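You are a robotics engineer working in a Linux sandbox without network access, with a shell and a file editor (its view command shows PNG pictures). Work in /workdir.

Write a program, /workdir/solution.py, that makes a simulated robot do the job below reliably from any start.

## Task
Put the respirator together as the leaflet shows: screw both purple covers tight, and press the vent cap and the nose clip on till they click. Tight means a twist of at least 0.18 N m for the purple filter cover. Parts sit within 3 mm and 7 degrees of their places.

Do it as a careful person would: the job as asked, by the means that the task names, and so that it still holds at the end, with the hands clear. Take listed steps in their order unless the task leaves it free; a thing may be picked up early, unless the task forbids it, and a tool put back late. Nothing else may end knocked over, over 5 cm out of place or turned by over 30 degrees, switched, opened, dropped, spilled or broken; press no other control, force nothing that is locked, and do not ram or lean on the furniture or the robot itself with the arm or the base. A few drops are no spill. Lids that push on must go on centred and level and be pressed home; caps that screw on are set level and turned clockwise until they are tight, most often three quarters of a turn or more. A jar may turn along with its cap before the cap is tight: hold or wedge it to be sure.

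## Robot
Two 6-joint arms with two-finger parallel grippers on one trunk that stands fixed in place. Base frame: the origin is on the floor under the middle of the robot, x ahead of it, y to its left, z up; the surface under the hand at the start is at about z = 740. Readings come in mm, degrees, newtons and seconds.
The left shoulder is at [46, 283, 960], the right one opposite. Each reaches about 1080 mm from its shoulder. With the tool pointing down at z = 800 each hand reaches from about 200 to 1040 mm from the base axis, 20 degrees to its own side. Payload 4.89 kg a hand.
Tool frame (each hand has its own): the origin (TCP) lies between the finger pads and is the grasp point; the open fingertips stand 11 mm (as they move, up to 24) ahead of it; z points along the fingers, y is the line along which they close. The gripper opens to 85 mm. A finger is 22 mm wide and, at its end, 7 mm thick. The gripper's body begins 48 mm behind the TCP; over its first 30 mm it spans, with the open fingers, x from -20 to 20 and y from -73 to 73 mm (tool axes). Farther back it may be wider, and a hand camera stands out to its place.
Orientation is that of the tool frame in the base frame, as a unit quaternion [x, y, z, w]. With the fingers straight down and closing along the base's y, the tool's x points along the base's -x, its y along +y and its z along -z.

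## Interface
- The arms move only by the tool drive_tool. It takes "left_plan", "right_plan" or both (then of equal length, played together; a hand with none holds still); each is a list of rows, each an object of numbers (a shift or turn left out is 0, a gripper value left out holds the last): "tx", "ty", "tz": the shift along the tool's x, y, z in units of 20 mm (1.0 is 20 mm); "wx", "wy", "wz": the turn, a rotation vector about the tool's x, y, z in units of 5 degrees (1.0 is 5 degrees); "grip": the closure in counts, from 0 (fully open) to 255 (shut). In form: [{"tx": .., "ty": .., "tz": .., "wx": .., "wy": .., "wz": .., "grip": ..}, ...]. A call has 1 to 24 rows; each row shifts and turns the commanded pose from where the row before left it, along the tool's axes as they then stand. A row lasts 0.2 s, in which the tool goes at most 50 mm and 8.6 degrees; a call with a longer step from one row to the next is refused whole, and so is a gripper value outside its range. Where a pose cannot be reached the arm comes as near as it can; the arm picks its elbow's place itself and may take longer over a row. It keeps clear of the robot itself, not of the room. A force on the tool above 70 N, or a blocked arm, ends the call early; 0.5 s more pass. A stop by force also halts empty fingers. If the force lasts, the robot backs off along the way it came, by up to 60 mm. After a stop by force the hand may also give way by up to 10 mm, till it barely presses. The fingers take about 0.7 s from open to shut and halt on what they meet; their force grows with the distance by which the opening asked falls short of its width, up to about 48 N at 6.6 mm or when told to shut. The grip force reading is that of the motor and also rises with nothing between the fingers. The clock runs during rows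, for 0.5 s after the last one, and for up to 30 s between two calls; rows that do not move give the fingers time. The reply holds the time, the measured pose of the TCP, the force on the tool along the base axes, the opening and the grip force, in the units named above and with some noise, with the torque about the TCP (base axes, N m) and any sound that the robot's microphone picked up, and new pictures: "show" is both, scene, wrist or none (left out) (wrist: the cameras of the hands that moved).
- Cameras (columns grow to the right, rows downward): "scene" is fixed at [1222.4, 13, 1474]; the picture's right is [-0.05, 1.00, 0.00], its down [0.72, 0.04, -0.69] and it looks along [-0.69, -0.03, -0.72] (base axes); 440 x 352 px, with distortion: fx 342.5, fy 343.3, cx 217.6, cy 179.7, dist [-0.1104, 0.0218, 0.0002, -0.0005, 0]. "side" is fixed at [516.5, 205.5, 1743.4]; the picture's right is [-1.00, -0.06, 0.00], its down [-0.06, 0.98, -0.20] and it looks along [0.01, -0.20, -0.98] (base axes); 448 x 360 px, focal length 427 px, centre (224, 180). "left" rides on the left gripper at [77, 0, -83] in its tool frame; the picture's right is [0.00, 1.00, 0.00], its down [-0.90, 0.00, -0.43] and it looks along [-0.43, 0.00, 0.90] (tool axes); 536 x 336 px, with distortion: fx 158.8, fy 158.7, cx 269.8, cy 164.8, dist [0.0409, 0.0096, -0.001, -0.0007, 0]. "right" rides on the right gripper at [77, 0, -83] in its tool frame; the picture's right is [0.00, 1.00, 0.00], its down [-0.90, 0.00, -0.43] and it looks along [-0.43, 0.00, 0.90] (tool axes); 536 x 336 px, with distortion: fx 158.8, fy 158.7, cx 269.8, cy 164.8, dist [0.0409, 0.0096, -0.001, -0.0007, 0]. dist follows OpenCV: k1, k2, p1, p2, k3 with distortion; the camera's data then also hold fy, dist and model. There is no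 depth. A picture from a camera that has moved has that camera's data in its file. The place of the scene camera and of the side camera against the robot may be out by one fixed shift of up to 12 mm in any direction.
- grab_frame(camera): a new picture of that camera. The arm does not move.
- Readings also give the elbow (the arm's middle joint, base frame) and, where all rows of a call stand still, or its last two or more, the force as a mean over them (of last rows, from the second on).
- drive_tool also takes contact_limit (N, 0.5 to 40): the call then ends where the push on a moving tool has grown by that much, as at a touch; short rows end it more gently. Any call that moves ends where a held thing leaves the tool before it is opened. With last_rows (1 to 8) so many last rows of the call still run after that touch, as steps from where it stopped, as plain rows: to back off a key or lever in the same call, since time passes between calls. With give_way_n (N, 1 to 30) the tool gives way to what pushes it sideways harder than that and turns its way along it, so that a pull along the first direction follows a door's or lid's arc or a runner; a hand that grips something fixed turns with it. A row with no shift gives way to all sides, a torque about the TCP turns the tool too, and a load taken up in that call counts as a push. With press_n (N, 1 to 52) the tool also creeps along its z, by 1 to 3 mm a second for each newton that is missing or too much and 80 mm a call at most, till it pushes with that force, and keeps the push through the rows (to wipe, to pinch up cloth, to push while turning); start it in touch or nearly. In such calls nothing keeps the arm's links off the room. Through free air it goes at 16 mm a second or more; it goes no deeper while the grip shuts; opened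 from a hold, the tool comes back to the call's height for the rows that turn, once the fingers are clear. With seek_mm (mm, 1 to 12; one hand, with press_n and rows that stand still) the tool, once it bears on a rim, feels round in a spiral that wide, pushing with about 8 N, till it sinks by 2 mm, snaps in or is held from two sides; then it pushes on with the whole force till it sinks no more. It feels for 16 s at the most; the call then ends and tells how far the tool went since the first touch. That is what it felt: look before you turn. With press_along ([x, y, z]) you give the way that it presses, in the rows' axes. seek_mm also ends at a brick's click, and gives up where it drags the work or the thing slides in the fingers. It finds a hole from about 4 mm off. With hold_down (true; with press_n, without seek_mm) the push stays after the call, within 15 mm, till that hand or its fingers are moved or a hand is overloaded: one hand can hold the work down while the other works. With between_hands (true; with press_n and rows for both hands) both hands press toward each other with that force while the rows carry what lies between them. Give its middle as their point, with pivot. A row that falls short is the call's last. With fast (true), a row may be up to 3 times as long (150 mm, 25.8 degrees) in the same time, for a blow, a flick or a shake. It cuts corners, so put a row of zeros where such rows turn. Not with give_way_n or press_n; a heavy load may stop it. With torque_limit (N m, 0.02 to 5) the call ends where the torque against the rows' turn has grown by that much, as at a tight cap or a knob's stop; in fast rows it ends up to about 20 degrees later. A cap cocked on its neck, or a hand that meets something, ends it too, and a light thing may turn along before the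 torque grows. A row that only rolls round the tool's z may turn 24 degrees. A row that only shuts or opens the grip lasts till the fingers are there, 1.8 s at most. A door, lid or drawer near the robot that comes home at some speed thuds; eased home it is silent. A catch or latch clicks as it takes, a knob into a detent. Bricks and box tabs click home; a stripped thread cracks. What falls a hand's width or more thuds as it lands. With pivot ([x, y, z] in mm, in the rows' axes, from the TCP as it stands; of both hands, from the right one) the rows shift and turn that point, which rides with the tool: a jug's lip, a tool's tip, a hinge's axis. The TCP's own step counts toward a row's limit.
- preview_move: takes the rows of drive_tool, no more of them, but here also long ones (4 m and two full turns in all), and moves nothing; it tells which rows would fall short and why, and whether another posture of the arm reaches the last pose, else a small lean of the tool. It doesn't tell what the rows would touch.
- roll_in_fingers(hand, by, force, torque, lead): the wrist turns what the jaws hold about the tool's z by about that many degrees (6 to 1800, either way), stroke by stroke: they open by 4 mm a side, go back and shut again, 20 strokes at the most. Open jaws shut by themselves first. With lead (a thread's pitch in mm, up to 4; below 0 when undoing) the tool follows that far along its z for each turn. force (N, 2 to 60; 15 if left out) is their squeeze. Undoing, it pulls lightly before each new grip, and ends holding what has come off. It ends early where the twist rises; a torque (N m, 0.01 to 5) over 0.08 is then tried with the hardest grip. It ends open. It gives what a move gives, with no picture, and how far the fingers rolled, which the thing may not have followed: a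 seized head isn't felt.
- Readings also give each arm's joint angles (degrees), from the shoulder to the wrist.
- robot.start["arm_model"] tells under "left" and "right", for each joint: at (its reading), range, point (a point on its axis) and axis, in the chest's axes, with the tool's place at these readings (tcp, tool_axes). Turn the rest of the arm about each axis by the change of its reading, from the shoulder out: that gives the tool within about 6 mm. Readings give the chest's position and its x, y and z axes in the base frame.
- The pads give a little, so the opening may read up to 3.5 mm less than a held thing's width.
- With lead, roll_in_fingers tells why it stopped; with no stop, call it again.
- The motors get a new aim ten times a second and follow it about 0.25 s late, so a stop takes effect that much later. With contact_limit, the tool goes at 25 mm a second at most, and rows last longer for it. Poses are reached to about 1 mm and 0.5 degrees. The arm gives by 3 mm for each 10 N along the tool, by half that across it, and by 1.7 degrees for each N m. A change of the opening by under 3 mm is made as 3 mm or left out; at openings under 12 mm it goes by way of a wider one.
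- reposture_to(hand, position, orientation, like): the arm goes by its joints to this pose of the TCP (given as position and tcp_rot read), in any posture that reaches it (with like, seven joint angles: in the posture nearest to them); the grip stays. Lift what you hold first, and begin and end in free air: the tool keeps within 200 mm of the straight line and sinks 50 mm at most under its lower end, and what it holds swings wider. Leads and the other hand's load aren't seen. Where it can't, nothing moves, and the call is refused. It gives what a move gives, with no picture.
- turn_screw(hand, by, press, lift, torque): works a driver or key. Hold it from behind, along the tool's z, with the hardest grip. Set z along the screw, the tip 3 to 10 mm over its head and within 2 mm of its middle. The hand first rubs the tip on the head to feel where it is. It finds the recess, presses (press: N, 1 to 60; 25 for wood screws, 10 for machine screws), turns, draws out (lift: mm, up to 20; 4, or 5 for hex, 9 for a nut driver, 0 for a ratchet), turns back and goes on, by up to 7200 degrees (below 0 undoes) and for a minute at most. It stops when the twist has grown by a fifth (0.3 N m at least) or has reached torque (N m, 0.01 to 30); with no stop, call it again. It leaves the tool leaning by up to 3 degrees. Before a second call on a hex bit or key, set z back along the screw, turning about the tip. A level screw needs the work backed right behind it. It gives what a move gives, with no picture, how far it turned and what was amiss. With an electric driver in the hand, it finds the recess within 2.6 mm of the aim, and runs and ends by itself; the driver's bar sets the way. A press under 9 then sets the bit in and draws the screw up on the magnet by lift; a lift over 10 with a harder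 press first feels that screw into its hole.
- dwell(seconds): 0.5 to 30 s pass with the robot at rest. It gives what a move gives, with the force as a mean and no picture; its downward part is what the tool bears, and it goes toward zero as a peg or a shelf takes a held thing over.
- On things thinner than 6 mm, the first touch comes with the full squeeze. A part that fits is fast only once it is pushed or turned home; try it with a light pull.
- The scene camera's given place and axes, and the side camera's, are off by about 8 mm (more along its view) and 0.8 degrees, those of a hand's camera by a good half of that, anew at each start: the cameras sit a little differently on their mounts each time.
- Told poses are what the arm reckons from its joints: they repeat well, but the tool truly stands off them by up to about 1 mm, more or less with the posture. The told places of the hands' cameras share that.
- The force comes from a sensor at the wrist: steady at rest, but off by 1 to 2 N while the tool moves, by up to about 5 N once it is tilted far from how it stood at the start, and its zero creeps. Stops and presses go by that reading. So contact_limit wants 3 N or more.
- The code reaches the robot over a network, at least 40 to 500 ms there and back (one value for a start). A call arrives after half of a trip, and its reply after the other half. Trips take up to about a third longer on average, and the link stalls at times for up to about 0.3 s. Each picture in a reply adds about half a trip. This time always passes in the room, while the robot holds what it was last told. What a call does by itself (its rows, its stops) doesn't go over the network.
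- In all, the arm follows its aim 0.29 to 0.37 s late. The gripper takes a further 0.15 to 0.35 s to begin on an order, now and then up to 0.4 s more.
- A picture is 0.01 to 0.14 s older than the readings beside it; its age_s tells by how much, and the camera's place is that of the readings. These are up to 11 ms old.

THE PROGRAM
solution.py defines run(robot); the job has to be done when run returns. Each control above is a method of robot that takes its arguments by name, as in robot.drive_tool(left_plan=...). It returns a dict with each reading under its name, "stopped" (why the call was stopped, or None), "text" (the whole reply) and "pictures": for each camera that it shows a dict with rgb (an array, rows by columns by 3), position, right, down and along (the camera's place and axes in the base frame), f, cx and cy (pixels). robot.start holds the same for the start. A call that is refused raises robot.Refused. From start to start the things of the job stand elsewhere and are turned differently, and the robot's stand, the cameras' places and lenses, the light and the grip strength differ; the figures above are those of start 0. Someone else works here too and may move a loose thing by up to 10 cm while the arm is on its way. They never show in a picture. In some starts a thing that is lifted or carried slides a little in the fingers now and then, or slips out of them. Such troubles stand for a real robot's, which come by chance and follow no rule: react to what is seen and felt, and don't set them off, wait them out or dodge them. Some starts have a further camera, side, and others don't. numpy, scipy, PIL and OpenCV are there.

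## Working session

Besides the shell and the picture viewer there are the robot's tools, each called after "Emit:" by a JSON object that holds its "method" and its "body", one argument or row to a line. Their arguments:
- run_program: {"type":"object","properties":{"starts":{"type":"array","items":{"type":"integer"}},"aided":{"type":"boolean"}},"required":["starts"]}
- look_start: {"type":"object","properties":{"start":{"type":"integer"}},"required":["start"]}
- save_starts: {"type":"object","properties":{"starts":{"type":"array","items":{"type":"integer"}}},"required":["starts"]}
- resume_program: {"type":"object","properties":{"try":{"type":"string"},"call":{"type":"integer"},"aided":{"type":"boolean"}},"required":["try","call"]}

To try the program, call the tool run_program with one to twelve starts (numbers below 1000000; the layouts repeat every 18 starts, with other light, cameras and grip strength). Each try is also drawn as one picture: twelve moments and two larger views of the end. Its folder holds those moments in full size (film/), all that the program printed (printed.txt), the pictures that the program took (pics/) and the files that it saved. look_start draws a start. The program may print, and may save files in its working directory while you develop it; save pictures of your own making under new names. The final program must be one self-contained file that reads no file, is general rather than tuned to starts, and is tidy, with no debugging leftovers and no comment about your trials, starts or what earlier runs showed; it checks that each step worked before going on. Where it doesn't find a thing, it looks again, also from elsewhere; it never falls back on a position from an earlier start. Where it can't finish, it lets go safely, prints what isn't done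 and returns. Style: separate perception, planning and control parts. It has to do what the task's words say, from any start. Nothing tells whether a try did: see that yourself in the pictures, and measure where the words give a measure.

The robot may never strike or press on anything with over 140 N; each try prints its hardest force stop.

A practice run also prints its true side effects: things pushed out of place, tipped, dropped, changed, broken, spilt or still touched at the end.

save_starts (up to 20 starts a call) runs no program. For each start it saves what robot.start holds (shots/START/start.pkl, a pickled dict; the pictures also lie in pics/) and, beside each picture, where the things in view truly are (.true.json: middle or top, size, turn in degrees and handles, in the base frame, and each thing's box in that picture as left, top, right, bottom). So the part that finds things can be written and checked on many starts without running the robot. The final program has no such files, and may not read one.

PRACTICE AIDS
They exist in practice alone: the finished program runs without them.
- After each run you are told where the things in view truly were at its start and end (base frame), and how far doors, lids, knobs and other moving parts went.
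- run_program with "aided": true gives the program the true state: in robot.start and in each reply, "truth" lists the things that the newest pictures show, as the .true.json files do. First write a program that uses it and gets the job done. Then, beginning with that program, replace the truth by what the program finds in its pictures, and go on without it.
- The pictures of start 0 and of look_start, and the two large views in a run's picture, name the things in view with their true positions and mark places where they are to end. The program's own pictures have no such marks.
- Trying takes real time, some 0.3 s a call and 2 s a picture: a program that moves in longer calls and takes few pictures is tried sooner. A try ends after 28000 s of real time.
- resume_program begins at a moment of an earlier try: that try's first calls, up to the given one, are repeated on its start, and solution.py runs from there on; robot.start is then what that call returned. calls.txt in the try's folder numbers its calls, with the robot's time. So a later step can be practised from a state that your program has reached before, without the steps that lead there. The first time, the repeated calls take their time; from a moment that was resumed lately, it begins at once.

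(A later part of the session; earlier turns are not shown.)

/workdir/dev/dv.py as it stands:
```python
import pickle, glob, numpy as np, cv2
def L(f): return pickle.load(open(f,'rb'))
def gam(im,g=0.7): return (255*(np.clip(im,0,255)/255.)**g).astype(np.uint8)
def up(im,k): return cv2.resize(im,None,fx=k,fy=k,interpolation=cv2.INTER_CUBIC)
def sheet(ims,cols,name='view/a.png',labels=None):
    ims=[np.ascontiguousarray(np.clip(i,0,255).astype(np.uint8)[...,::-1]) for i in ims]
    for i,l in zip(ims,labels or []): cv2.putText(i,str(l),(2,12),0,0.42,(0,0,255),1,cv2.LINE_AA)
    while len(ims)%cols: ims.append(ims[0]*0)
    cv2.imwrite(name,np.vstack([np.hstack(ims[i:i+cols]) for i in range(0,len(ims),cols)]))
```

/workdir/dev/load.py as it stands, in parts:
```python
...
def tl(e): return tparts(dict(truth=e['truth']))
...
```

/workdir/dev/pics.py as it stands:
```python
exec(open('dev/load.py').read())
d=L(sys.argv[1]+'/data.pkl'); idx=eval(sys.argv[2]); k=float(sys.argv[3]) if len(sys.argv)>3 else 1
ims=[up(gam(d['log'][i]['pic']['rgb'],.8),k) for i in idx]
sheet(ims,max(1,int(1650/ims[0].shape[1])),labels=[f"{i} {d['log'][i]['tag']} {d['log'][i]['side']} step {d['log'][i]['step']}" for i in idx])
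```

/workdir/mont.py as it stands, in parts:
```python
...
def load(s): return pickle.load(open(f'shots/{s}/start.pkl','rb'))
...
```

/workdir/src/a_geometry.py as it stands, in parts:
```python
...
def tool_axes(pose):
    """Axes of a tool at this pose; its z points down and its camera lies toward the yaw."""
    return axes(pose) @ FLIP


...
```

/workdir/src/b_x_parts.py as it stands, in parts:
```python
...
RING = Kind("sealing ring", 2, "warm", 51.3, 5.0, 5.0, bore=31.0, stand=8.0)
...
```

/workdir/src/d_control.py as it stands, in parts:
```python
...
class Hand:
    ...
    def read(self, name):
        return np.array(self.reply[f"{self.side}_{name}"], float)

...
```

Emit:
{"method": "run_program", "body": {
  "starts": [13,14,30,50,51,52,53,54,55,56,57,58],
  "aided": true
}}

```text
start 13: the program ran to its end; ended at 899 s after 583 calls; force stops 0; side effects: none; picture: runs/024_start13/film.png
truly, at the start (base frame, mm): respirator mask middle [678.0, 103.0, 789.0], turned 135.0 degrees; blue valve disc middle [836.0, 255.0, 754.0], turned 73.0 degrees; blue valve disc middle [648.0, -44.0, 754.0], turned 96.0 degrees; blue valve disc middle [360.0, -8.0, 754.0], turned -164.0 degrees; orange sealing ring middle [684.0, 277.0, 759.0], turned -135.0 degrees; grey filter cartridge middle [504.0, 163.0, 762.0], turned -92.0 degrees; white filter disc middle [780.0, 316.0, 759.0], turned -135.0 degrees; orange sealing ring middle [472.0, 65.0, 759.0], turned -135.0 degrees; grey filter cartridge middle [445.0, -165.0, 762.0], turned -114.0 degrees; white filter disc middle [433.0, -30.0, 759.0], turned -135.0 degrees; purple filter cover middle [945.0, 197.0, 769.0], turned 100.0 degrees; purple filter cover middle [517.0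, -73.0, 769.0], turned 52.0 degrees; silver vent cap middle [644.0, 230.0, 759.0], turned -123.0 degrees; yellow nose clip middle [600.0, -6.0, 755.0], turned -168.0 degrees; leaflet middle [837.0, -117.0, 873.0], turned -141.0 degrees; teal project board middle [646.0, 104.0, 748.0], turned -135.0 degrees
truly, at the end (base frame, mm): respirator mask middle [678.0, 102.0, 789.0], turned 135.0 degrees; blue valve disc middle [710.0, 69.0, 822.0], turned 77.0 degrees; blue valve disc middle [646.0, 134.0, 822.0], turned 92.0 degrees; blue valve disc middle [715.0, 138.0, 824.0], turned -159.0 degrees; orange sealing ring middle [645.0, 133.0, 819.0], turned -137.0 degrees; grey filter cartridge middle [711.0, 69.0, 835.0], turned -79.0 degrees; white filter disc middle [646.0, 134.0, 848.0], turned -137.0 degrees; orange sealing ring middle [712.0, 68.0, 819.0], turned -132.0 degrees; grey filter cartridge middle [647.0, 134.0, 835.0], turned -110.0 degrees; white filter disc middle [710.0, 70.0, 848.0], turned -142.0 degrees; purple filter cover middle [711.0, 69.0, 843.0], turned 79.0 degrees; purple filter cover middle [646.0, 135.0, 843.0], turned 44.0 degrees; silver vent cap middle [715.0, 138.0, 824.0], turned -123.0 degrees; yellow nose clip middle [645.0, 70.0, 817.0], turned 134.0 degrees
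last step 12 cpu 37 pics 99 | s8[70] !pick: Failed the filter cartridge is not where it was seen

start 14: the program ran to its end; ended at 980 s after 584 calls; force stops 0; side effects: none; picture: runs/024_start14/film.png
truly, at the start (base frame, mm): respirator mask middle [716.0, -108.0, 789.0], turned -135.0 degrees; blue valve disc middle [614.0, -156.0, 754.0], turned -4.0 degrees; blue valve disc middle [468.0, -40.0, 750.0], turned 130.0 degrees; blue valve disc middle [540.0, -54.0, 754.0], turned -60.0 degrees; orange sealing ring middle [720.0, 100.0, 759.0], turned -135.0 degrees; grey filter cartridge middle [637.0, 21.0, 762.0], turned 116.0 degrees; white filter disc middle [815.0, 139.0, 759.0], turned -135.0 degrees; orange sealing ring middle [508.0, -112.0, 759.0], turned -135.0 degrees; grey filter cartridge middle [421.0, -260.0, 762.0], turned 66.0 degrees; white filter disc middle [469.0, -207.0, 759.0], turned -135.0 degrees; purple filter cover middle [955.0, 133.0, 769.0], turned -75.0 degrees; purple filter cover middle [381.0, -172.0, 769.0], turned -28.0 degrees; silver vent cap middle [862.0, -8.0, 759.0], turned 28.0 degrees; yellow nose clip middle [588.0, -367.0, 755.0], turned 166.0 degrees; teal project board middle [681.0, -73.0, 748.0], turned -135.0 degrees
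truly, at the end (base frame, mm): respirator mask middle [715.0, -108.0, 789.0], turned -135.0 degrees; blue valve disc middle [682.0, -141.0, 822.0], turned -3.0 degrees; blue valve disc middle [678.0, -72.0, 824.0], turned 128.0 degrees; blue valve disc middle [747.0, -76.0, 822.0], turned -62.0 degrees; orange sealing ring middle [747.0, -77.0, 819.0], turned -104.0 degrees; grey filter cartridge middle [683.0, -140.0, 835.0], turned 151.0 degrees; white filter disc middle [683.0, -140.0, 848.0], turned -127.0 degrees; orange sealing ring middle [683.0, -141.0, 819.0], turned -135.0 degrees; grey filter cartridge middle [748.0, -76.0, 835.0], turned 61.0 degrees; white filter disc middle [747.0, -76.0, 848.0], turned -141.0 degrees; purple filter cover middle [682.0, -141.0, 843.0], turned -91.0 degrees; purple filter cover middle [748.0, -76.0, 843.0], turned -54.0 degrees; silver vent cap middle [678.0, -71.0, 824.0], turned 28.0 degrees; yellow nose clip middle [747.0, -141.0, 817.0], turned -135.0 degrees
last step 12 cpu 36 pics 96 |

start 30: the program ran to its end; ended at 1083 s after 596 calls; force stops 0; side effects: none; picture: runs/024_start30/film.png
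truly, at the start (base frame, mm): respirator mask middle [716.0, -108.0, 789.0], turned -135.0 degrees; blue valve disc middle [758.0, 189.0, 754.0], turned -157.0 degrees; blue valve disc middle [904.0, -22.0, 754.0], turned 78.0 degrees; blue valve disc middle [679.0, -243.0, 754.0], turned -118.0 degrees; orange sealing ring middle [720.0, 100.0, 759.0], turned -135.0 degrees; grey filter cartridge middle [805.0, -2.0, 762.0], turned -150.0 degrees; white filter disc middle [815.0, 139.0, 759.0], turned -135.0 degrees; orange sealing ring middle [508.0, -112.0, 759.0], turned -135.0 degrees; grey filter cartridge middle [582.0, -216.0, 762.0], turned -125.0 degrees; white filter disc middle [469.0, -207.0, 759.0], turned -135.0 degrees; purple filter cover middle [834.0, 222.0, 769.0], turned -133.0 degrees; purple filter cover middle [406.0, -171.0, 769.0], turned -45.0 degrees; silver vent cap middle [964.0, 96.0, 759.0], turned -76.0 degrees; yellow nose clip middle [590.0, -371.0, 755.0], turned 50.0 degrees; leaflet middle [846.0, -316.0, 873.0], turned -135.0 degrees; teal project board middle [681.0, -73.0, 748.0], turned -135.0 degrees
truly, at the end (base frame, mm): respirator mask middle [715.0, -109.0, 789.0], turned -135.0 degrees; blue valve disc middle [678.0, -72.0, 824.0], turned -145.0 degrees; blue valve disc middle [747.0, -76.0, 822.0], turned 58.0 degrees; blue valve disc middle [683.0, -141.0, 822.0], turned -116.0 degrees; orange sealing ring middle [684.0, -142.0, 819.0], turned -135.0 degrees; grey filter cartridge middle [684.0, -141.0, 835.0], turned -145.0 degrees; white filter disc middle [684.0, -141.0, 848.0], turned -140.0 degrees; orange sealing ring middle [749.0, -77.0, 819.0], turned -132.0 degrees; grey filter cartridge middle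 [749.0, -76.0, 835.0], turned -130.0 degrees; white filter disc middle [748.0, -77.0, 848.0], turned -129.0 degrees; purple filter cover middle [683.0, -141.0, 843.0], turned -139.0 degrees; purple filter cover middle [748.0, -76.0, 843.0], turned -62.0 degrees; silver vent cap middle [679.0, -72.0, 824.0], turned -101.0 degrees; yellow nose clip middle [748.0, -141.0, 817.0], turned 45.0 degrees
last step 12 cpu 38 pics 97 |

start 50: the program ran to its end; ended at 426 s after 279 calls; force stops 0; side effects: resp seal1 is still touched; picture: runs/024_start50/film.png
truly, at the start (base frame, mm): respirator mask middle [716.0, -108.0, 789.0], turned -135.0 degrees; blue valve disc middle [614.0, -156.0, 754.0], turned -4.0 degrees; blue valve disc middle [468.0, -40.0, 750.0], turned 130.0 degrees; blue valve disc middle [540.0, -54.0, 754.0], turned -60.0 degrees; orange sealing ring middle [720.0, 100.0, 759.0], turned -135.0 degrees; grey filter cartridge middle [637.0, 21.0, 762.0], turned 116.0 degrees; white filter disc middle [815.0, 139.0, 759.0], turned -135.0 degrees; orange sealing ring middle [508.0, -112.0, 759.0], turned -135.0 degrees; grey filter cartridge middle [421.0, -260.0, 762.0], turned 66.0 degrees; white filter disc middle [469.0, -207.0, 759.0], turned -135.0 degrees; purple filter cover middle [955.0, 133.0, 769.0], turned -75.0 degrees; purple filter cover middle [381.0, -172.0, 769.0], turned -28.0 degrees; silver vent cap middle [862.0, -8.0, 759.0], turned 28.0 degrees; yellow nose clip middle [588.0, -367.0, 755.0], turned 166.0 degrees; teal project board middle [681.0, -73.0, 748.0], turned -135.0 degrees
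truly, at the end (base frame, mm): respirator mask middle [716.0, -108.0, 789.0], turned -135.0 degrees; blue valve disc middle [683.0, -141.0, 822.0], turned -3.0 degrees; blue valve disc middle [679.0, -71.0, 824.0], turned 127.0 degrees; blue valve disc middle [749.0, -75.0, 822.0], turned -60.0 degrees; orange sealing ring middle [684.0, -140.0, 819.0], turned -123.0 degrees; grey filter cartridge middle [637.0, 21.0, 762.0], turned 116.0 degrees; white filter disc middle [815.0, 139.0, 759.0], turned -135.0 degrees; orange sealing ring middle [419.0, -460.0, 1057.0], turned 85.0 degrees; grey filter cartridge middle [421.0, -260.0, 762.0], turned 66.0 degrees; white filter disc middle [469.0, -207.0, 759.0], turned -135.0 degrees; purple filter cover middle [955.0, 133.0, 769.0], turned -75.0 degrees; purple filter cover middle [381.0, -172.0, 769.0], turned -28.0 degrees; silver vent cap middle [862.0, -8.0, 759.0], turned 28.0 degrees; yellow nose clip middle [588.0, -367.0, 755.0], turned 166.0 degrees
Stopped: no loose sealing ring is in sight. Not done: sealing ring (second cup), nose clip (nose), vent cap (vent), filter cartridge (first cup), filter cartridge (second cup), filter disc (first cup), filter disc (second cup), filter cover (first cup), filter cover (second cup).
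last step 4 cpu 34 pics 66 | s3[47] !pick: Lost the sealing ring is no longer in the fingers | s4[66] !pick: Missing no loose sealing ring is in sight

start 51: the program ran to its end; ended at 1004 s after 551 calls; force stops 0; side effects: none; picture: runs/024_start51/film.png
truly, at the start (base frame, mm): respirator mask middle [681.0, -73.0, 789.0], turned -135.0 degrees; blue valve disc middle [909.0, 161.0, 754.0], turned -72.0 degrees; blue valve disc middle [708.0, 235.0, 754.0], turned -19.0 degrees; blue valve disc middle [409.0, -100.0, 754.0], turned 36.0 degrees; orange sealing ring middle [684.0, 136.0, 759.0], turned -135.0 degrees; grey filter cartridge middle [795.0, 37.0, 762.0], turned -24.0 degrees; white filter disc middle [780.0, 175.0, 759.0], turned -135.0 degrees; orange sealing ring middle [472.0, -76.0, 759.0], turned -135.0 degrees; grey filter cartridge middle [502.0, 17.0, 762.0], turned 150.0 degrees; white filter disc middle [433.0, -172.0, 759.0], turned -135.0 degrees; purple filter cover middle [799.0, 266.0, 769.0], turned -48.0 degrees; purple filter cover middle [559.0, -245.0, 769.0], turned 53.0 degrees; silver vent cap middle [827.0, -37.0, 759.0], turned -49.0 degrees; yellow nose clip middle [600.0, 88.0, 755.0], turned 114.0 degrees; teal project board middle [646.0, -37.0, 748.0], turned -135.0 degrees
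truly, at the end (base frame, mm): respirator mask middle [680.0, -73.0, 789.0], turned -135.0 degrees; blue valve disc middle [643.0, -36.0, 824.0], turned -82.0 degrees; blue valve disc middle [713.0, -40.0, 822.0], turned -22.0 degrees; blue valve disc middle [648.0, -105.0, 822.0], turned 41.0 degrees; orange sealing ring middle [649.0, -105.0, 819.0], turned -130.0 degrees; grey filter cartridge middle [649.0, -105.0, 835.0], turned -19.0 degrees; white filter disc middle [648.0, -105.0, 848.0], turned -148.0 degrees; orange sealing ring middle [712.0, -41.0, 819.0], turned -138.0 degrees; grey filter cartridge middle [714.0, -40.0, 835.0], turned 145.0 degrees; white filter disc middle [712.0, -41.0, 848.0], turned -130.0 degrees; purple filter cover middle [713.0, -40.0, 843.0], turned -68.0 degrees; purple filter cover middle [648.0, -105.0, 843.0], turned 31.0 degrees; silver vent cap middle [644.0, -36.0, 824.0], turned -53.0 degrees; yellow nose clip middle [713.0, -105.0, 817.0], turned 45.0 degrees
last step 12 cpu 34 pics 93 |

start 52: the program ran to its end; ended at 1017 s after 597 calls; force stops 0; side effects: none; picture: runs/024_start52/film.png
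truly, at the start (base frame, mm): respirator mask middle [716.0, -108.0, 789.0], turned -135.0 degrees; blue valve disc middle [696.0, 48.0, 754.0], turned -135.0 degrees; blue valve disc middle [534.0, -227.0, 754.0], turned -47.0 degrees; blue valve disc middle [631.0, -13.0, 754.0], turned -65.0 degrees; orange sealing ring middle [720.0, 100.0, 759.0], turned -135.0 degrees; grey filter cartridge middle [791.0, 30.0, 762.0], turned -135.0 degrees; white filter disc middle [815.0, 139.0, 759.0], turned -135.0 degrees; orange sealing ring middle [508.0, -112.0, 759.0], turned -135.0 degrees; grey filter cartridge middle [572.0, -299.0, 762.0], turned 47.0 degrees; white filter disc middle [469.0, -207.0, 759.0], turned -135.0 degrees; purple filter cover middle [984.0, 52.0, 769.0], turned -90.0 degrees; purple filter cover middle [394.0, -151.0, 769.0], turned 50.0 degrees; silver vent cap middle [594.0, -157.0, 759.0], turned 6.0 degrees; yellow nose clip middle [617.0, -237.0, 755.0], turned 168.0 degrees; teal project board middle [681.0, -73.0, 748.0], turned -135.0 degrees
truly, at the end (base frame, mm): respirator mask middle [716.0, -107.0, 789.0], turned -135.0 degrees; blue valve disc middle [748.0, -75.0, 822.0], turned -122.0 degrees; blue valve disc middle [679.0, -70.0, 824.0], turned -39.0 degrees; blue valve disc middle [683.0, -139.0, 822.0], turned -74.0 degrees; orange sealing ring middle [684.0, -140.0, 819.0], turned -122.0 degrees; grey filter cartridge middle [684.0, -140.0, 835.0], turned -125.0 degrees; white filter disc middle [683.0, -139.0, 848.0], turned -100.0 degrees; orange sealing ring middle [749.0, -76.0, 819.0], turned -131.0 degrees; grey filter cartridge middle [749.0, -74.0, 835.0], turned 36.0 degrees; white filter disc middle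 [748.0, -74.0, 848.0], turned -141.0 degrees; purple filter cover middle [683.0, -140.0, 843.0], turned -131.0 degrees; purple filter cover middle [748.0, -75.0, 843.0], turned 34.0 degrees; silver vent cap middle [679.0, -70.0, 824.0], turned 3.0 degrees; yellow nose clip middle [748.0, -140.0, 817.0], turned -135.0 degrees
last step 12 cpu 37 pics 99 | s8[70] !pick: Failed the filter cartridge is not where it was seen

start 53: the program ran to its end; ended at 1037 s after 604 calls; force stops 2, the hardest at 70 N; side effects: none; picture: runs/024_start53/film.png
truly, at the start (base frame, mm): respirator mask middle [752.0, -2.0, 789.0], turned -135.0 degrees; blue valve disc middle [649.0, 127.0, 754.0], turned 143.0 degrees; blue valve disc middle [576.0, -168.0, 754.0], turned -60.0 degrees; blue valve disc middle [502.0, -184.0, 754.0], turned 103.0 degrees; orange sealing ring middle [755.0, 206.0, 759.0], turned -135.0 degrees; grey filter cartridge middle [875.0, 342.0, 762.0], turned -163.0 degrees; white filter disc middle [851.0, 245.0, 759.0], turned -135.0 degrees; orange sealing ring middle [543.0, -6.0, 759.0], turned -135.0 degrees; grey filter cartridge middle [629.0, -120.0, 762.0], turned -158.0 degrees; white filter disc middle [504.0, -101.0, 759.0], turned -135.0 degrees; purple filter cover middle [945.0, 112.0, 769.0], turned -158.0 degrees; purple filter cover middle [548.0, -252.0, 769.0], turned -46.0 degrees; silver vent cap middle [840.0, 123.0, 759.0], turned -68.0 degrees; yellow nose clip middle [436.0, -127.0, 755.0], turned -90.0 degrees; leaflet middle [880.0, -240.0, 873.0], turned -139.0 degrees; teal project board middle [716.0, 33.0, 748.0], turned -135.0 degrees
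truly, at the end (base frame, mm): respirator mask middle [751.0, -2.0, 789.0], turned -135.0 degrees; blue valve disc middle [719.0, -34.0, 822.0], turned 140.0 degrees; blue valve disc middle [783.0, 31.0, 822.0], turned -55.0 degrees; blue valve disc middle [714.0, 34.0, 824.0], turned 108.0 degrees; orange sealing ring middle [719.0, -36.0, 819.0], turned -128.0 degrees; grey filter cartridge middle [784.0, 31.0, 835.0], turned -168.0 degrees; white filter disc middle [719.0, -34.0, 848.0], turned -144.0 degrees; orange sealing ring middle [784.0, 30.0, 819.0], turned -135.0 degrees; grey filter cartridge middle [720.0, -35.0, 835.0], turned -154.0 degrees; white filter disc middle [783.0, 30.0, 848.0], turned -141.0 degrees; purple filter cover middle [719.0, -35.0, 843.0], turned -178.0 degrees; purple filter cover middle [784.0, 31.0, 843.0], turned -63.0 degrees; silver vent cap middle [714.0, 34.0, 824.0], turned -68.0 degrees; yellow nose clip middle [784.0, -34.0, 817.0], turned -135.0 degrees
last step 12 cpu 36 pics 97 | s1[37] * 230.4 [] the force on the tool passed its limit at 70 N (the readin at [785.7, 30.6, 846 | s1[37] * 236.2 [] the force on the tool passed its limit at 70 N (the reading at [785.0, 30.7, 84 | s1[37] seek [785.   30.7 841.2 179.8   0.1  -0. ] and): the force on the tool passed its limit | s9[75] * 639.8 [] the held thing left the tool; the commanded pose is now the  at [850.6, 245.9,  | s9[75] !pick: Lost the part left the fingers

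start 54: the program ran to its end; ended at 1039 s after 571 calls; force stops 0; side effects: none; picture: runs/024_start54/film.png
truly, at the start (base frame, mm): respirator mask middle [643.0, -133.0, 789.0], turned 138.0 degrees; blue valve disc middle [897.0, 109.0, 754.0], turned 109.0 degrees; blue valve disc middle [504.0, 35.0, 754.0], turned 28.0 degrees; blue valve disc middle [712.0, -4.0, 754.0], turned -107.0 degrees; orange sealing ring middle [649.0, 100.0, 759.0], turned -135.0 degrees; grey filter cartridge middle [806.0, 201.0, 762.0], turned -36.0 degrees; white filter disc middle [745.0, 139.0, 759.0], turned -135.0 degrees; orange sealing ring middle [437.0, -112.0, 759.0], turned -135.0 degrees; grey filter cartridge middle [340.0, -170.0, 762.0], turned 132.0 degrees; white filter disc middle [398.0, -207.0, 759.0], turned -135.0 degrees; purple filter cover middle [813.0, 6.0, 769.0], turned 67.0 degrees; purple filter cover middle [489.0, -278.0, 769.0], turned -147.0 degrees; silver vent cap middle [773.0, -73.0, 759.0], turned 140.0 degrees; yellow nose clip middle [426.0, -339.0, 755.0], turned 155.0 degrees; leaflet middle [770.0, -317.0, 873.0], turned -133.0 degrees; teal project board middle [610.0, -73.0, 748.0], turned -135.0 degrees
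truly, at the end (base frame, mm): respirator mask middle [642.0, -133.0, 789.0], turned 138.0 degrees; blue valve disc middle [677.0, -95.0, 824.0], turned 111.0 degrees; blue valve disc middle [608.0, -102.0, 822.0], turned 25.0 degrees; blue valve disc middle [676.0, -165.0, 822.0], turned -109.0 degrees; orange sealing ring middle [609.0, -103.0, 819.0], turned -126.0 degrees; grey filter cartridge middle [609.0, -103.0, 835.0], turned -40.0 degrees; white filter disc middle [608.0, -103.0, 848.0], turned -139.0 degrees; orange sealing ring middle [676.0, -166.0, 819.0], turned -135.0 degrees; grey filter cartridge middle [676.0, -165.0, 835.0], turned 128.0 degrees; white filter disc middle [676.0, -165.0, 848.0], turned -138.0 degrees; purple filter cover middle [608.0, -102.0, 843.0], turned 53.0 degrees; purple filter cover middle [676.0, -164.0, 843.0], turned -164.0 degrees; silver vent cap middle [677.0, -95.0, 824.0], turned 132.0 degrees; yellow nose clip middle [611.0, -167.0, 817.0], turned 138.0 degrees
last step 12 cpu 36 pics 97 | s7[65] !pick: Failed the filter cartridge is not where it was seen

start 55: the program ran to its end; ended at 1097 s after 613 calls; force stops 0; side effects: none; picture: runs/024_start55/film.png
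truly, at the start (base frame, mm): respirator mask middle [783.0, -42.0, 789.0], turned -115.0 degrees; blue valve disc middle [895.0, 31.0, 754.0], turned -107.0 degrees; blue valve disc middle [454.0, -58.0, 751.0], turned 72.0 degrees; blue valve disc middle [438.0, -153.0, 754.0], turned -154.0 degrees; orange sealing ring middle [755.0, 136.0, 759.0], turned -135.0 degrees; grey filter cartridge middle [639.0, -165.0, 762.0], turned -119.0 degrees; white filter disc middle [851.0, 175.0, 759.0], turned -135.0 degrees; orange sealing ring middle [543.0, -76.0, 759.0], turned -135.0 degrees; grey filter cartridge middle [710.0, -229.0, 762.0], turned 120.0 degrees; white filter disc middle [504.0, -172.0, 759.0], turned -135.0 degrees; purple filter cover middle [890.0, 259.0, 769.0], turned 175.0 degrees; purple filter cover middle [550.0, -320.0, 769.0], turned 10.0 degrees; silver vent cap middle [1018.0, 54.0, 759.0], turned -17.0 degrees; yellow nose clip middle [651.0, 47.0, 755.0], turned -62.0 degrees; leaflet middle [906.0, -268.0, 873.0], turned -134.0 degrees; teal project board middle [716.0, -37.0, 748.0], turned -135.0 degrees
truly, at the end (base frame, mm): respirator mask middle [783.0, -42.0, 789.0], turned -115.0 degrees; blue valve disc middle [764.0, -83.0, 822.0], turned -107.0 degrees; blue valve disc middle [802.0, 0.0, 822.0], turned 84.0 degrees; blue valve disc middle [736.0, -20.0, 824.0], turned -151.0 degrees; orange sealing ring middle [765.0, -83.0, 819.0], turned -86.0 degrees; grey filter cartridge middle [764.0, -83.0, 835.0], turned -124.0 degrees; white filter disc middle [764.0, -82.0, 848.0], turned -100.0 degrees; orange sealing ring middle [802.0, -1.0, 819.0], turned -145.0 degrees; grey filter cartridge middle [803.0, 0.0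, 835.0], turned 112.0 degrees; white filter disc middle [802.0, 0.0, 848.0], turned -140.0 degrees; purple filter cover middle [764.0, -83.0, 843.0], turned 168.0 degrees; purple filter cover middle [802.0, 0.0, 843.0], turned -8.0 degrees; silver vent cap middle [736.0, -20.0, 824.0], turned -32.0 degrees; yellow nose clip middle [825.0, -61.0, 817.0], turned -115.0 degrees
last step 12 cpu 40 pics 102 | s8[75] !pick: Failed the filter cartridge is not where it was seen

start 56: the program ran to its end; ended at 1067 s after 619 calls; force stops 1, the hardest at 70 N; side effects: none; picture: runs/024_start56/film.png
truly, at the start (base frame, mm): respirator mask middle [716.0, -37.0, 789.0], turned -135.0 degrees; blue valve disc middle [875.0, 40.0, 754.0], turned -134.0 degrees; blue valve disc middle [824.0, 3.0, 754.0], turned -4.0 degrees; blue valve disc middle [558.0, -271.0, 754.0], turned -50.0 degrees; orange sealing ring middle [720.0, 171.0, 759.0], turned -135.0 degrees; grey filter cartridge middle [614.0, 153.0, 762.0], turned 62.0 degrees; white filter disc middle [815.0, 210.0, 759.0], turned -135.0 degrees; orange sealing ring middle [508.0, -41.0, 759.0], turned -135.0 degrees; grey filter cartridge middle [658.0, -166.0, 762.0], turned 152.0 degrees; white filter disc middle [469.0, -136.0, 759.0], turned -135.0 degrees; purple filter cover middle [784.0, 101.0, 769.0], turned 62.0 degrees; purple filter cover middle [419.0, -209.0, 769.0], turned -119.0 degrees; silver vent cap middle [985.0, 148.0, 759.0], turned 62.0 degrees; yellow nose clip middle [491.0, 37.0, 755.0], turned 59.0 degrees; teal project board middle [681.0, -2.0, 748.0], turned -135.0 degrees; leaflet middle [960.0, -142.0, 873.0], turned -141.0 degrees
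truly, at the end (base frame, mm): respirator mask middle [715.0, -37.0, 789.0], turned -136.0 degrees; blue valve disc middle [748.0, -5.0, 822.0], turned -135.0 degrees; blue valve disc middle [682.0, -69.0, 822.0], turned -9.0 degrees; blue valve disc middle [679.0, 0.0, 824.0], turned -45.0 degrees; orange sealing ring middle [682.0, -70.0, 819.0], turned -136.0 degrees; grey filter cartridge middle [748.0, -5.0, 835.0], turned 66.0 degrees; white filter disc middle [748.0, -5.0, 848.0], turned -147.0 degrees; orange sealing ring middle [749.0, -4.0, 819.0], turned -141.0 degrees; grey filter cartridge middle [682.0, -68.0, 835.0], turned 156.0 degrees; white filter disc middle [682.0, -68.0, 848.0], turned -143.0 degrees; purple filter cover middle [682.0, -69.0, 843.0], turned 49.0 degrees; purple filter cover middle [748.0, -5.0, 843.0], turned -129.0 degrees; silver vent cap middle [679.0, 1.0, 824.0], turned 41.0 degrees; yellow nose clip middle [747.0, -70.0, 817.0], turned 44.0 degrees
last step 12 cpu 37 pics 99 | s2[42] * 287.3 [] the force on the tool passed its limit at 70 N (the reading at [679.4, -0.7, 84 | s2[42] seek [679.4  -0.7 843.1 180.2  -0.   -0. ] and): the force on the tool passed its limit | s9[77] !pick: Failed the fingers did not close on the filter disc | s10[84] * 777.1 [] the held thing left the tool; the commanded pose is now the  at [815.3, 210.7,  | s10[84] !pick: Lost the part left the fingers

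start 57: the program ran to its end; ended at 932 s after 561 calls; force stops 0; side effects: none; picture: runs/024_start57/film.png
truly, at the start (base frame, mm): respirator mask middle [681.0, -2.0, 789.0], turned -135.0 degrees; blue valve disc middle [602.0, 202.0, 754.0], turned 89.0 degrees; blue valve disc middle [709.0, 303.0, 754.0], turned -68.0 degrees; blue valve disc middle [774.0, 153.0, 754.0], turned -158.0 degrees; orange sealing ring middle [684.0, 206.0, 759.0], turned -135.0 degrees; grey filter cartridge middle [905.0, 102.0, 762.0], turned 41.0 degrees; white filter disc middle [780.0, 245.0, 759.0], turned -135.0 degrees; orange sealing ring middle [472.0, -6.0, 759.0], turned -135.0 degrees; grey filter cartridge middle [616.0, -156.0, 762.0], turned 8.0 degrees; white filter disc middle [433.0, -101.0, 759.0], turned -135.0 degrees; purple filter cover middle [886.0, 237.0, 769.0], turned 104.0 degrees; purple filter cover middle [469.0, -219.0, 769.0], turned -54.0 degrees; silver vent cap middle [790.0, 336.0, 759.0], turned -93.0 degrees; yellow nose clip middle [378.0, -121.0, 755.0], turned -23.0 degrees; teal project board middle [646.0, 33.0, 748.0], turned -135.0 degrees; leaflet middle [908.0, -134.0, 873.0], turned -127.0 degrees
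truly, at the end (base frame, mm): respirator mask middle [681.0, -2.0, 789.0], turned -135.0 degrees; blue valve disc middle [648.0, -34.0, 822.0], turned 94.0 degrees; blue valve disc middle [644.0, 35.0, 824.0], turned -58.0 degrees; blue valve disc middle [713.0, 30.0, 822.0], turned -154.0 degrees; orange sealing ring middle [649.0, -36.0, 819.0], turned -140.0 degrees; grey filter cartridge middle [714.0, 29.0, 835.0], turned 44.0 degrees; white filter disc middle [648.0, -35.0, 848.0], turned -141.0 degrees; orange sealing ring middle [713.0, 29.0, 819.0], turned -135.0 degrees; grey filter cartridge middle [649.0, -34.0, 835.0], turned 3.0 degrees; white filter disc middle [714.0, 30.0, 848.0], turned -141.0 degrees; purple filter cover middle [649.0, -35.0, 843.0], turned 92.0 degrees; purple filter cover middle [714.0, 30.0, 843.0], turned -71.0 degrees; silver vent cap middle [644.0, 35.0, 824.0], turned -88.0 degrees; yellow nose clip middle [714.0, -35.0, 817.0], turned 45.0 degrees
last step 12 cpu 36 pics 98 | s2[40] !pick: Failed the valve disc is not where it was seen

start 58: the program ran to its end; ended at 913 s after 583 calls; force stops 0; side effects: none; picture: runs/024_start58/film.png
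truly, at the start (base frame, mm): respirator mask middle [681.0, -73.0, 789.0], turned -135.0 degrees; blue valve disc middle [595.0, 59.0, 754.0], turned 44.0 degrees; blue valve disc middle [821.0, -22.0, 754.0], turned 53.0 degrees; blue valve disc middle [433.0, -275.0, 754.0], turned -126.0 degrees; orange sealing ring middle [684.0, 136.0, 759.0], turned -135.0 degrees; grey filter cartridge middle [704.0, 227.0, 762.0], turned -108.0 degrees; white filter disc middle [780.0, 175.0, 759.0], turned -135.0 degrees; orange sealing ring middle [472.0, -76.0, 759.0], turned -135.0 degrees; grey filter cartridge middle [354.0, -124.0, 762.0], turned -121.0 degrees; white filter disc middle [433.0, -172.0, 759.0], turned -135.0 degrees; purple filter cover middle [551.0, -21.0, 769.0], turned 130.0 degrees; purple filter cover middle [554.0, -162.0, 769.0], turned -17.0 degrees; silver vent cap middle [928.0, 63.0, 759.0], turned -166.0 degrees; yellow nose clip middle [557.0, -322.0, 755.0], turned -52.0 degrees; leaflet middle [898.0, -209.0, 873.0], turned -138.0 degrees
truly, at the end (base frame, mm): respirator mask middle [680.0, -72.0, 789.0], turned -135.0 degrees; blue valve disc middle [647.0, -105.0, 822.0], turned 49.0 degrees; blue valve disc middle [712.0, -39.0, 822.0], turned 55.0 degrees; blue valve disc middle [643.0, -36.0, 824.0], turned -113.0 degrees; orange sealing ring middle [648.0, -105.0, 819.0], turned -130.0 degrees; grey filter cartridge middle [712.0, -40.0, 835.0], turned -113.0 degrees; white filter disc middle [647.0, -104.0, 848.0], turned -142.0 degrees; orange sealing ring middle [712.0, -40.0, 819.0], turned -135.0 degrees; grey filter cartridge middle [648.0, -104.0, 835.0], turned -116.0 degrees; white filter disc middle [712.0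, -39.0, 848.0], turned -141.0 degrees; purple filter cover middle [647.0, -105.0, 843.0], turned 124.0 degrees; purple filter cover middle [712.0, -40.0, 843.0], turned -26.0 degrees; silver vent cap middle [643.0, -36.0, 824.0], turned 170.0 degrees; yellow nose clip middle [712.0, -105.0, 817.0], turned -135.0 degrees
last step 12 cpu 36 pics 95 |
```

```bash
cd /workdir; tail -22 runs/024_start50/trace.txt | cut -c1-200; python3 dev/pics.py runs/024_start50 "[45,46,47,48,49,65]" 1; python3 - <<'E'
exec(open('dev/load.py').read())
d=L('runs/024_start50/data.pkl')
for i,e in enumerate(d['log']):
    if 44<=i<=52:
        print(i,e['tag'],e['side'],e['time'],e['pose'],e['opening'],e['grip'])
        for k,t in tl(e):
            if k is RING: print('    ',t['centre'],t['tilt'],(np.array(t['centre'])-e['pose'][:3])@tool_axes(e['pose']))
E
grep -n "" runs/024_start50/calls.txt | awk 'NR>=196 && NR<=216' | cut -c1-220
```

```text
calibrated left [ 0.4  3.  -0.5  0.2  0.4 -0.1] mask [ 716.3 -106.9  749.   224.9    0.     0. ]
calibrated right [-2.7  4.6 -6.1 -0.1  0.5  0.2] mask [ 716.1 -108.   749.   224.9    0.     0. ]
stock sealring:1.00 filtcove:1.00 sealring:1.00 valvdisc:0.99 filtcart:0.99 valvdisc:0.98 valvdisc:0.98 ventcap:0.97 filtdisc:0.95 noseclip:0.95 filtdisc:0.93 filtcart:0.87 filtcove:0.68
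[30] t=150 pick valve disc right at [ 614.1 -156.   825.3  344.7   -0.    -0.3] hold [-0.4  0.  26.2  0.   0.   0. ] w=11.8 g=21.8
   aim [ 682.9 -140.2  839.2  344.9   -0.    -0. ]
      feel False [ 0.1 -0.5  3.6] F [-2.  -0.6  7.7]
   proud 0.4 clicked False
[35] t=190 pick valve disc right at [540.  -53.9 825.4 344.7   0.1  -0.1] hold [ 0.2  0.  26.3  0.   0.   0. ] w=12.6 g=18.4
   aim [748.9 -75.4 839.3 344.7  -0.   -0. ]
      feel True [-0.2  0.   9. ] F [-0.4  0.3 -0.6]
      feel True [-0.1  0.   3.3] F [0.3 0.4 0.6]
   proud 0.8 clicked False
[42] t=238 pick valve disc right at [440.6 -14.1 810.7 316.6  22.9 -21.6] hold [ 0.2  0.  25.9  0.   0.   0. ] w=12.6 g=18.3
   aim [679.4 -71.3 840.9 314.9  -0.   -0. ]
      feel True [-0.   0.3  3.5] F [-0.1  0.7  2.5]
   proud 0.7 clicked False
  !pick: Lost the sealing ring is no longer in the fingers
[51] t=320 pick sealing ring left at [721.8  82.5 832.  185.2   0.1  -0.1] hold [-0.2 19.2 24.7  0.   0.   0. ] w=11.8 g=21.1
   aim [ 688.8 -157.9  853.7  194.9   -0.    -0. ]
      feel False [-0.3 -0.   0.3] F [-0.3 -0.1  0.6]
   proud -0.4 clicked False
  !pick: Missing no loose sealing ring is in sight
44 locate_mask right 260.5 [668.6  -60.   951.1  314.82   0.11  -0.04] 0.0 40.5
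     [720.0, 100.0, 759.0] 0 [ -77.61 -149.1   192.07]
     [508.0, -112.0, 759.0] 0 [-76.68 150.72 191.84]
45 locate right 264.1 [460.3  -65.   920.9  314.82   0.11  -0.04] 0.0 40.5
     [720.0, 100.0, 759.0] 0 [  65.73 -300.39  162.25]
     [508.0, -112.0, 759.0] 0 [ 66.66  -0.58 162.02]
46 approach right 268.9 [521.6  -98.1  832.3  314.82   0.11  -0.04] 25.9 0.1
     [720.0, 100.0, 759.0] 0 [  -0.79 -280.31   73.51]
     [508.0, -112.0, 759.0] 0 [ 0.14 19.5  73.29]
47 locate right 283.4 [473.6  -50.4  921.4  314.82  -0.04  -0.11] 12.6 21.5
     [720.0, 100.0, 759.0] 0 [  66.89 -281.09  161.93]
     [459.0, -64.0, 898.0] 2 [-0.66 19.9  23.44]
48 locate right 293.8 [ 483.9  -152.9   966.5    55.03   -0.15    0.05] 11.8 19.9
     [720.0, 100.0, 759.0] 0 [342.74  49.06 207.08]
     [499.0, -163.0, 943.0] 0 [ 0.4  18.23 23.45]
49 locate left 304.1 [788.8  101.7  922.   180.11  -0.    -0.  ] 85.1 0.0
     [720.0, 100.0, 759.0] 0 [ 68.8   -1.56 163.  ]
     [421.0, -461.0, 1057.0] 1 [ 368.92 -561.96 -135.  ]
50 approach left 309.4 [722.1   82.1  833.2  185.16   0.01  -0.11] 25.9 0.2
     [720.0, 100.0, 759.0] 0 [ 0.48 18.16 74.16]
     [421.0, -461.0, 1057.0] 1 [ 348.73 -514.28 -222.74]
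51 locate_mask left 323.8 [778.8  -85.4  950.8  200.04  -0.11  -0.02] 11.8 21.5
     [772.0, -68.0, 929.0] 0 [ 0.38 18.67 21.81]
     [421.0, -461.0, 1057.0] 1 [ 465.04 -230.25 -105.36]
52 aim_at_seat left 327.0 [ 688.5  -158.3   903.4   194.93   -0.24    0.08] 11.8 21.5
     [683.0, -140.0, 881.0] 1 [ 0.52 19.04 22.45]
     [421.0, -461.0, 1057.0] 1 [ 337.03 -223.17 -152.91]
196:196 280.4 s drive_tool
197:197 282.4 s drive_tool
198:198 283.4 s dwell
199:199 283.5 s grab_frame
200:200 289.4 s drive_tool
201:201 292.7 s drive_tool
202:202 293.8 s dwell
203:203 293.9 s grab_frame
204:204 299.3 s drive_tool
205:205 303.0 s drive_tool
206:206 304.1 s dwell
207:207 304.2 s grab_frame
208:208 306.4 s drive_tool
209:209 308.3 s drive_tool
210:210 309.4 s dwell
211:211 309.5 s grab_frame
212:212 310.8 s drive_tool
213:213 313.4 s drive_tool
214:214 314.4 s drive_tool
215:215 315.4 s drive_tool
216:216 316.3 s drive_tool
```

View /workdir/view/a.png

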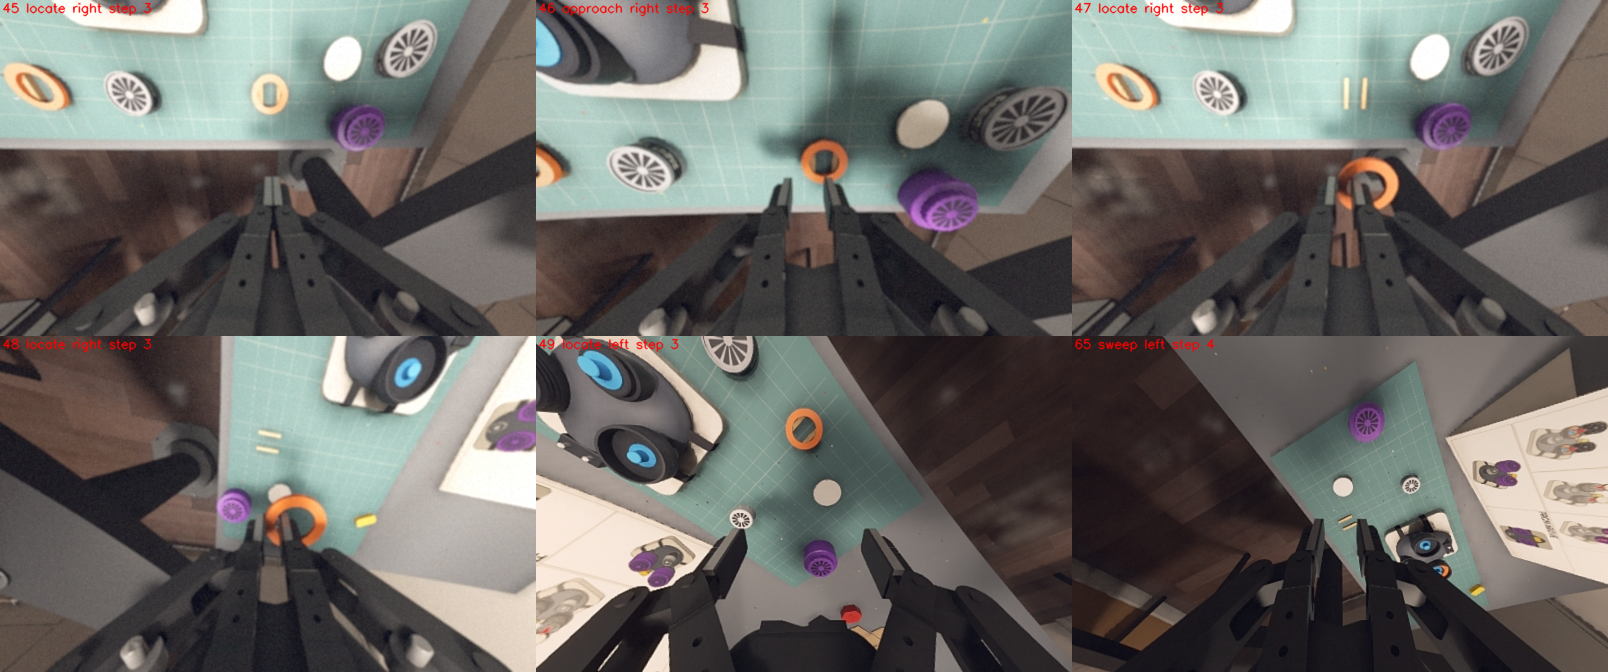

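```bash
cd /workdir; ls runs/024_start50; awk 'NR>=184 && NR<=197' runs/024_start50/calls.txt; grep -B6 -A8 "70 N" runs/024_start53/trace.txt | cut -c1-220;  grep -B4 -A4 "70 N" runs/024_start56/trace.txt | cut -c1-220; grep -B3 -A3 "left the tool" runs/024_start5[36]/trace.txt | cut -c1-200; cp solution.py /tmp/sol_024.py; cat > solution.py <<'E'
def run(robot):
    print(robot.start['text'][:1500])
    for i in range(4):
        r=robot.dwell(seconds=0.5); print(r['time'],r['right_gripper_width'],r['right_grip_force'])
E
```

```text
calls.txt
data.pkl
film
film.png
pics
printed.txt
solution.py
trace.txt
184 264.2 s grab_frame
185 265.9 s drive_tool
186 267.8 s drive_tool
187 268.9 s dwell
188 268.9 s grab_frame
189 270.1 s drive_tool
190 272.7 s drive_tool
191 273.6 s drive_tool
192 274.6 s drive_tool
193 275.6 s drive_tool
194 277.0 s drive_tool
195 279.1 s drive_tool
196 280.4 s drive_tool
197 282.4 s drive_tool
[30] t=167 pick valve disc left at [648.4 127.8 826.1 184.7   0.1   0. ] hold [-0.4  0.  26.4  0.   0.   0. ] w=12.3 g=18.6
   aim [719.1 -34.3 839.4 180.   -0.   -0. ]
      feel True [ 0.1 -0.3  3.5] F [0.3 0.4 0.1]
   proud -0.4 clicked False
[35] t=218 pick valve disc right at [ 577.  -168.1  824.8  175.1   -0.    -0. ] hold [-1.1  0.  26.3  0.   0.   0. ] w=12.0 g=19.2
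   aim [785.6  29.8 839.3 180.1  -0.   -0. ]
     * 230.4 [] the force on the tool passed its limit at 70 N (the readin at [785.7, 30.6, 846.9]
      feel True [0.1 0.8 7.6] F [-4.7  0.1  3.8]
      feel True [0.1 0.6 8.1] F [-2.1  0.8  2.2]
      feel True [-0.3  0.6  8.9] F [-1.8  0.8  0.3]
     * 236.2 [] the force on the tool passed its limit at 70 N (the reading at [785.0, 30.7, 841.2]
      seek [785.   30.7 841.2 179.8   0.1  -0. ] and): the force on the tool passed its limit 
   proud 0.2 clicked False
[40] t=270 pick valve disc right at [ 502.1 -185.4  826.1  175.3   -0.    -0. ] hold [ 0.2  0.  26.4  0.   0.   0. ] w=12.0 g=17.7
   aim [715.2  34.1 841.4 180.1  -0.   -0. ]
      feel True [-0.1  0.7  7.3] F [-0.3 -0.2  0. ]
      feel False [0.  0.4 3.4] F [-0.7  1.3  4.1]
   proud 0.5 clicked False
[45] t=324 pick sealing ring left at [752.6 187.6 832.3 174.7   0.3  -0. ] hold [ 0.1 19.2 25.3  0.   0.   0. ] w=12.0 g=18.3
   aim [680.2   0.5 841.5 180.   -0.   -0. ]
      feel True [-0.3 -0.6  7.9] F [ 0.2 -1.  -1.4]
      feel True [-0.2 -0.8  7.2] F [-0.2 -0.8 -1.2]
      feel True [-0.2 -0.8  7.3] F [-0.7 -0.4 -0.6]
     * 287.3 [] the force on the tool passed its limit at 70 N (the reading at [679.4, -0.7, 843.1]
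      seek [679.4  -0.7 843.1 180.2  -0.   -0. ] and): the force on the tool passed its limit 
   proud 0.4 clicked False
[45] t=328 pick sealing ring left at [716.8 152.  831.9 175.1   0.1  -0. ] hold [ 0.1 19.2 24.7  0.   0.   0. ] w=12.1 g=18.5
   aim [682.4 -88.7 853.7 180.   -0.   -0. ]
runs/024_start53/trace.txt-   aim [784.   30.8 853.5 179.9  -0.   -0. ]
runs/024_start53/trace.txt-      feel True [ 0.1 -0.1  3.9] F [-0.6  1.5  1. ]
runs/024_start53/trace.txt-   proud -0.9 clicked False
runs/024_start53/trace.txt:     * 639.8 [] the held thing left the tool; the commanded pose is now the  at [850.6, 245.9, 783.3]
runs/024_start53/trace.txt-  !pick: Lost the part left the fingers
runs/024_start53/trace.txt-[77] t=660 pick filter disc left at [851.  243.  829.3 185.    0.1   0.2] hold [ 0.3  0.  22.   0.   0.   0. ] w=45.6 g=20.5
runs/024_start53/trace.txt-   aim [718.4 -34.5 865.  179.9  -0.   -0. ]
--
runs/024_start56/trace.txt-   aim [683.8 -68.5 865.4 179.9  -0.   -0. ]
runs/024_start56/trace.txt-      feel True [-0.1 -0.4  4.4] F [-0.7 -0.5  1.8]
runs/024_start56/trace.txt-   proud -0.1 clicked False
runs/024_start56/trace.txt:     * 777.1 [] the held thing left the tool; the commanded pose is now the  at [815.3, 210.7, 783.0]
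runs/024_start56/trace.txt-  !pick: Lost the part left the fingers
runs/024_start56/trace.txt-[86] t=798 pick filter disc left at [815.8 205.8 829.1 185.    0.1   0.2] hold [ 0.2  0.  22.3  0.   0.   0. ] w=45.2 g=20.0
runs/024_start56/trace.txt-   aim [747.7  -4.5 865.3 180.   -0.   -0. ]
```

Emit:
{"method": "resume_program", "body": {
  "try": "024_start50",
  "call": 196,
  "aided": true
}}

```text
start 50: the program ran to its end; ended at 285 s after 4 calls; force stops 0; side effects: resp seal1 is still touched; picture: runs/025_start50/film.png
truly, at the start (base frame, mm): respirator mask middle [716.0, -108.0, 789.0], turned -135.0 degrees; blue valve disc middle [614.0, -156.0, 754.0], turned -4.0 degrees; blue valve disc middle [468.0, -40.0, 750.0], turned 130.0 degrees; blue valve disc middle [540.0, -54.0, 754.0], turned -60.0 degrees; orange sealing ring middle [720.0, 100.0, 759.0], turned -135.0 degrees; grey filter cartridge middle [637.0, 21.0, 762.0], turned 116.0 degrees; white filter disc middle [815.0, 139.0, 759.0], turned -135.0 degrees; orange sealing ring middle [508.0, -112.0, 759.0], turned -135.0 degrees; grey filter cartridge middle [421.0, -260.0, 762.0], turned 66.0 degrees; white filter disc middle [469.0, -207.0, 759.0], turned -135.0 degrees; purple filter cover middle [955.0, 133.0, 769.0], turned -75.0 degrees; purple filter cover middle [381.0, -172.0, 769.0], turned -28.0 degrees; silver vent cap middle [862.0, -8.0, 759.0], turned 28.0 degrees; yellow nose clip middle [588.0, -367.0, 755.0], turned 166.0 degrees; teal project board middle [681.0, -73.0, 748.0], turned -135.0 degrees
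truly, at the end (base frame, mm): respirator mask middle [716.0, -108.0, 789.0], turned -135.0 degrees; blue valve disc middle [683.0, -141.0, 822.0], turned -3.0 degrees; blue valve disc middle [679.0, -71.0, 824.0], turned 127.0 degrees; blue valve disc middle [749.0, -75.0, 822.0], turned -60.0 degrees; orange sealing ring middle [720.0, 100.0, 759.0], turned -135.0 degrees; grey filter cartridge middle [637.0, 21.0, 762.0], turned 116.0 degrees; white filter disc middle [815.0, 139.0, 759.0], turned -135.0 degrees; orange sealing ring middle [507.0, -112.0, 808.0], turned -137.0 degrees; grey filter cartridge middle [421.0, -260.0, 762.0], turned 66.0 degrees; white filter disc middle [469.0, -207.0, 759.0], turned -135.0 degrees; purple filter cover middle [955.0, 133.0, 769.0], turned -75.0 degrees; purple filter cover middle [381.0, -172.0, 769.0], turned -28.0 degrees; silver vent cap middle [862.0, -8.0, 759.0], turned 28.0 degrees; yellow nose clip middle [588.0, -367.0, 755.0], turned 166.0 degrees; teal project board middle [681.0, -73.0, 748.0], turned -135.0 degrees; leaflet middle [932.0, -268.0, 873.0], turned -124.0 degrees
time: 280.4
left_position: [419.8, 479.4, 1080.8]
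left_tcp_rot: [-0.001, 1.0, 0.0, 0.0]
left_ft_force: [-0.7, 0.2, 0.4]
left_moment: [-0.03, -0.09, -0.01]
left_gripper_width: 85.1
left_grip_force: 0.1
left_joint angles: [-30.9, -20.8, 0.0, 115.9, 95.1, 90.0, -30.8]
left_elbow: [-65.9, 336.0, 1356.9]
right_position: [521.1, -98.0, 832.1]
right_tcp_rot: [0.923, -0.384, 0.0, 0.001]
right_ft_force: [-0.6, 0.4, -0.6]
right_moment: [-0.06, -0.08, -0.03]
right_gripper_width: 12.6
right_grip_force: 0.4
right_joint angles: [21.2, 23.3, 0.0, 111.5, 134.7, 90.1, -113.7]
right_elbow: [213.9, -353.1, 1350.0]
right joints allow a turn about the tool's z of: [290.0, -60.0]
chest position: [-0.1, 0.0, 960.0]
chest axes: [[1.0, 0.0, 0.0], [0.0, 1.0, 0.0], [0.0, 0.0, 1.0]]
281.5 12.6 21.2
282.6 12.6 21.6
283.6 12.6 21.5
284.7 12.6 21.0
```

```bash
cd /workdir; grep -n " 22[6-9]\.\| 23[0-9]\." runs/024_start53/calls.txt; cat > solution.py <<'E'
def run(robot):
    print(robot.start['stopped']); print([l for l in robot.start['text'].splitlines() if not l.startswith(('left','chest'))])
E
```

```text
140:140 226.1 s grab_frame
141:141 227.2 s drive_tool
142:142 230.4 s drive_tool
143:143 231.7 s drive_tool
144:144 232.8 s drive_tool
145:145 236.2 s drive_tool
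146:146 238.4 s drive_tool
```

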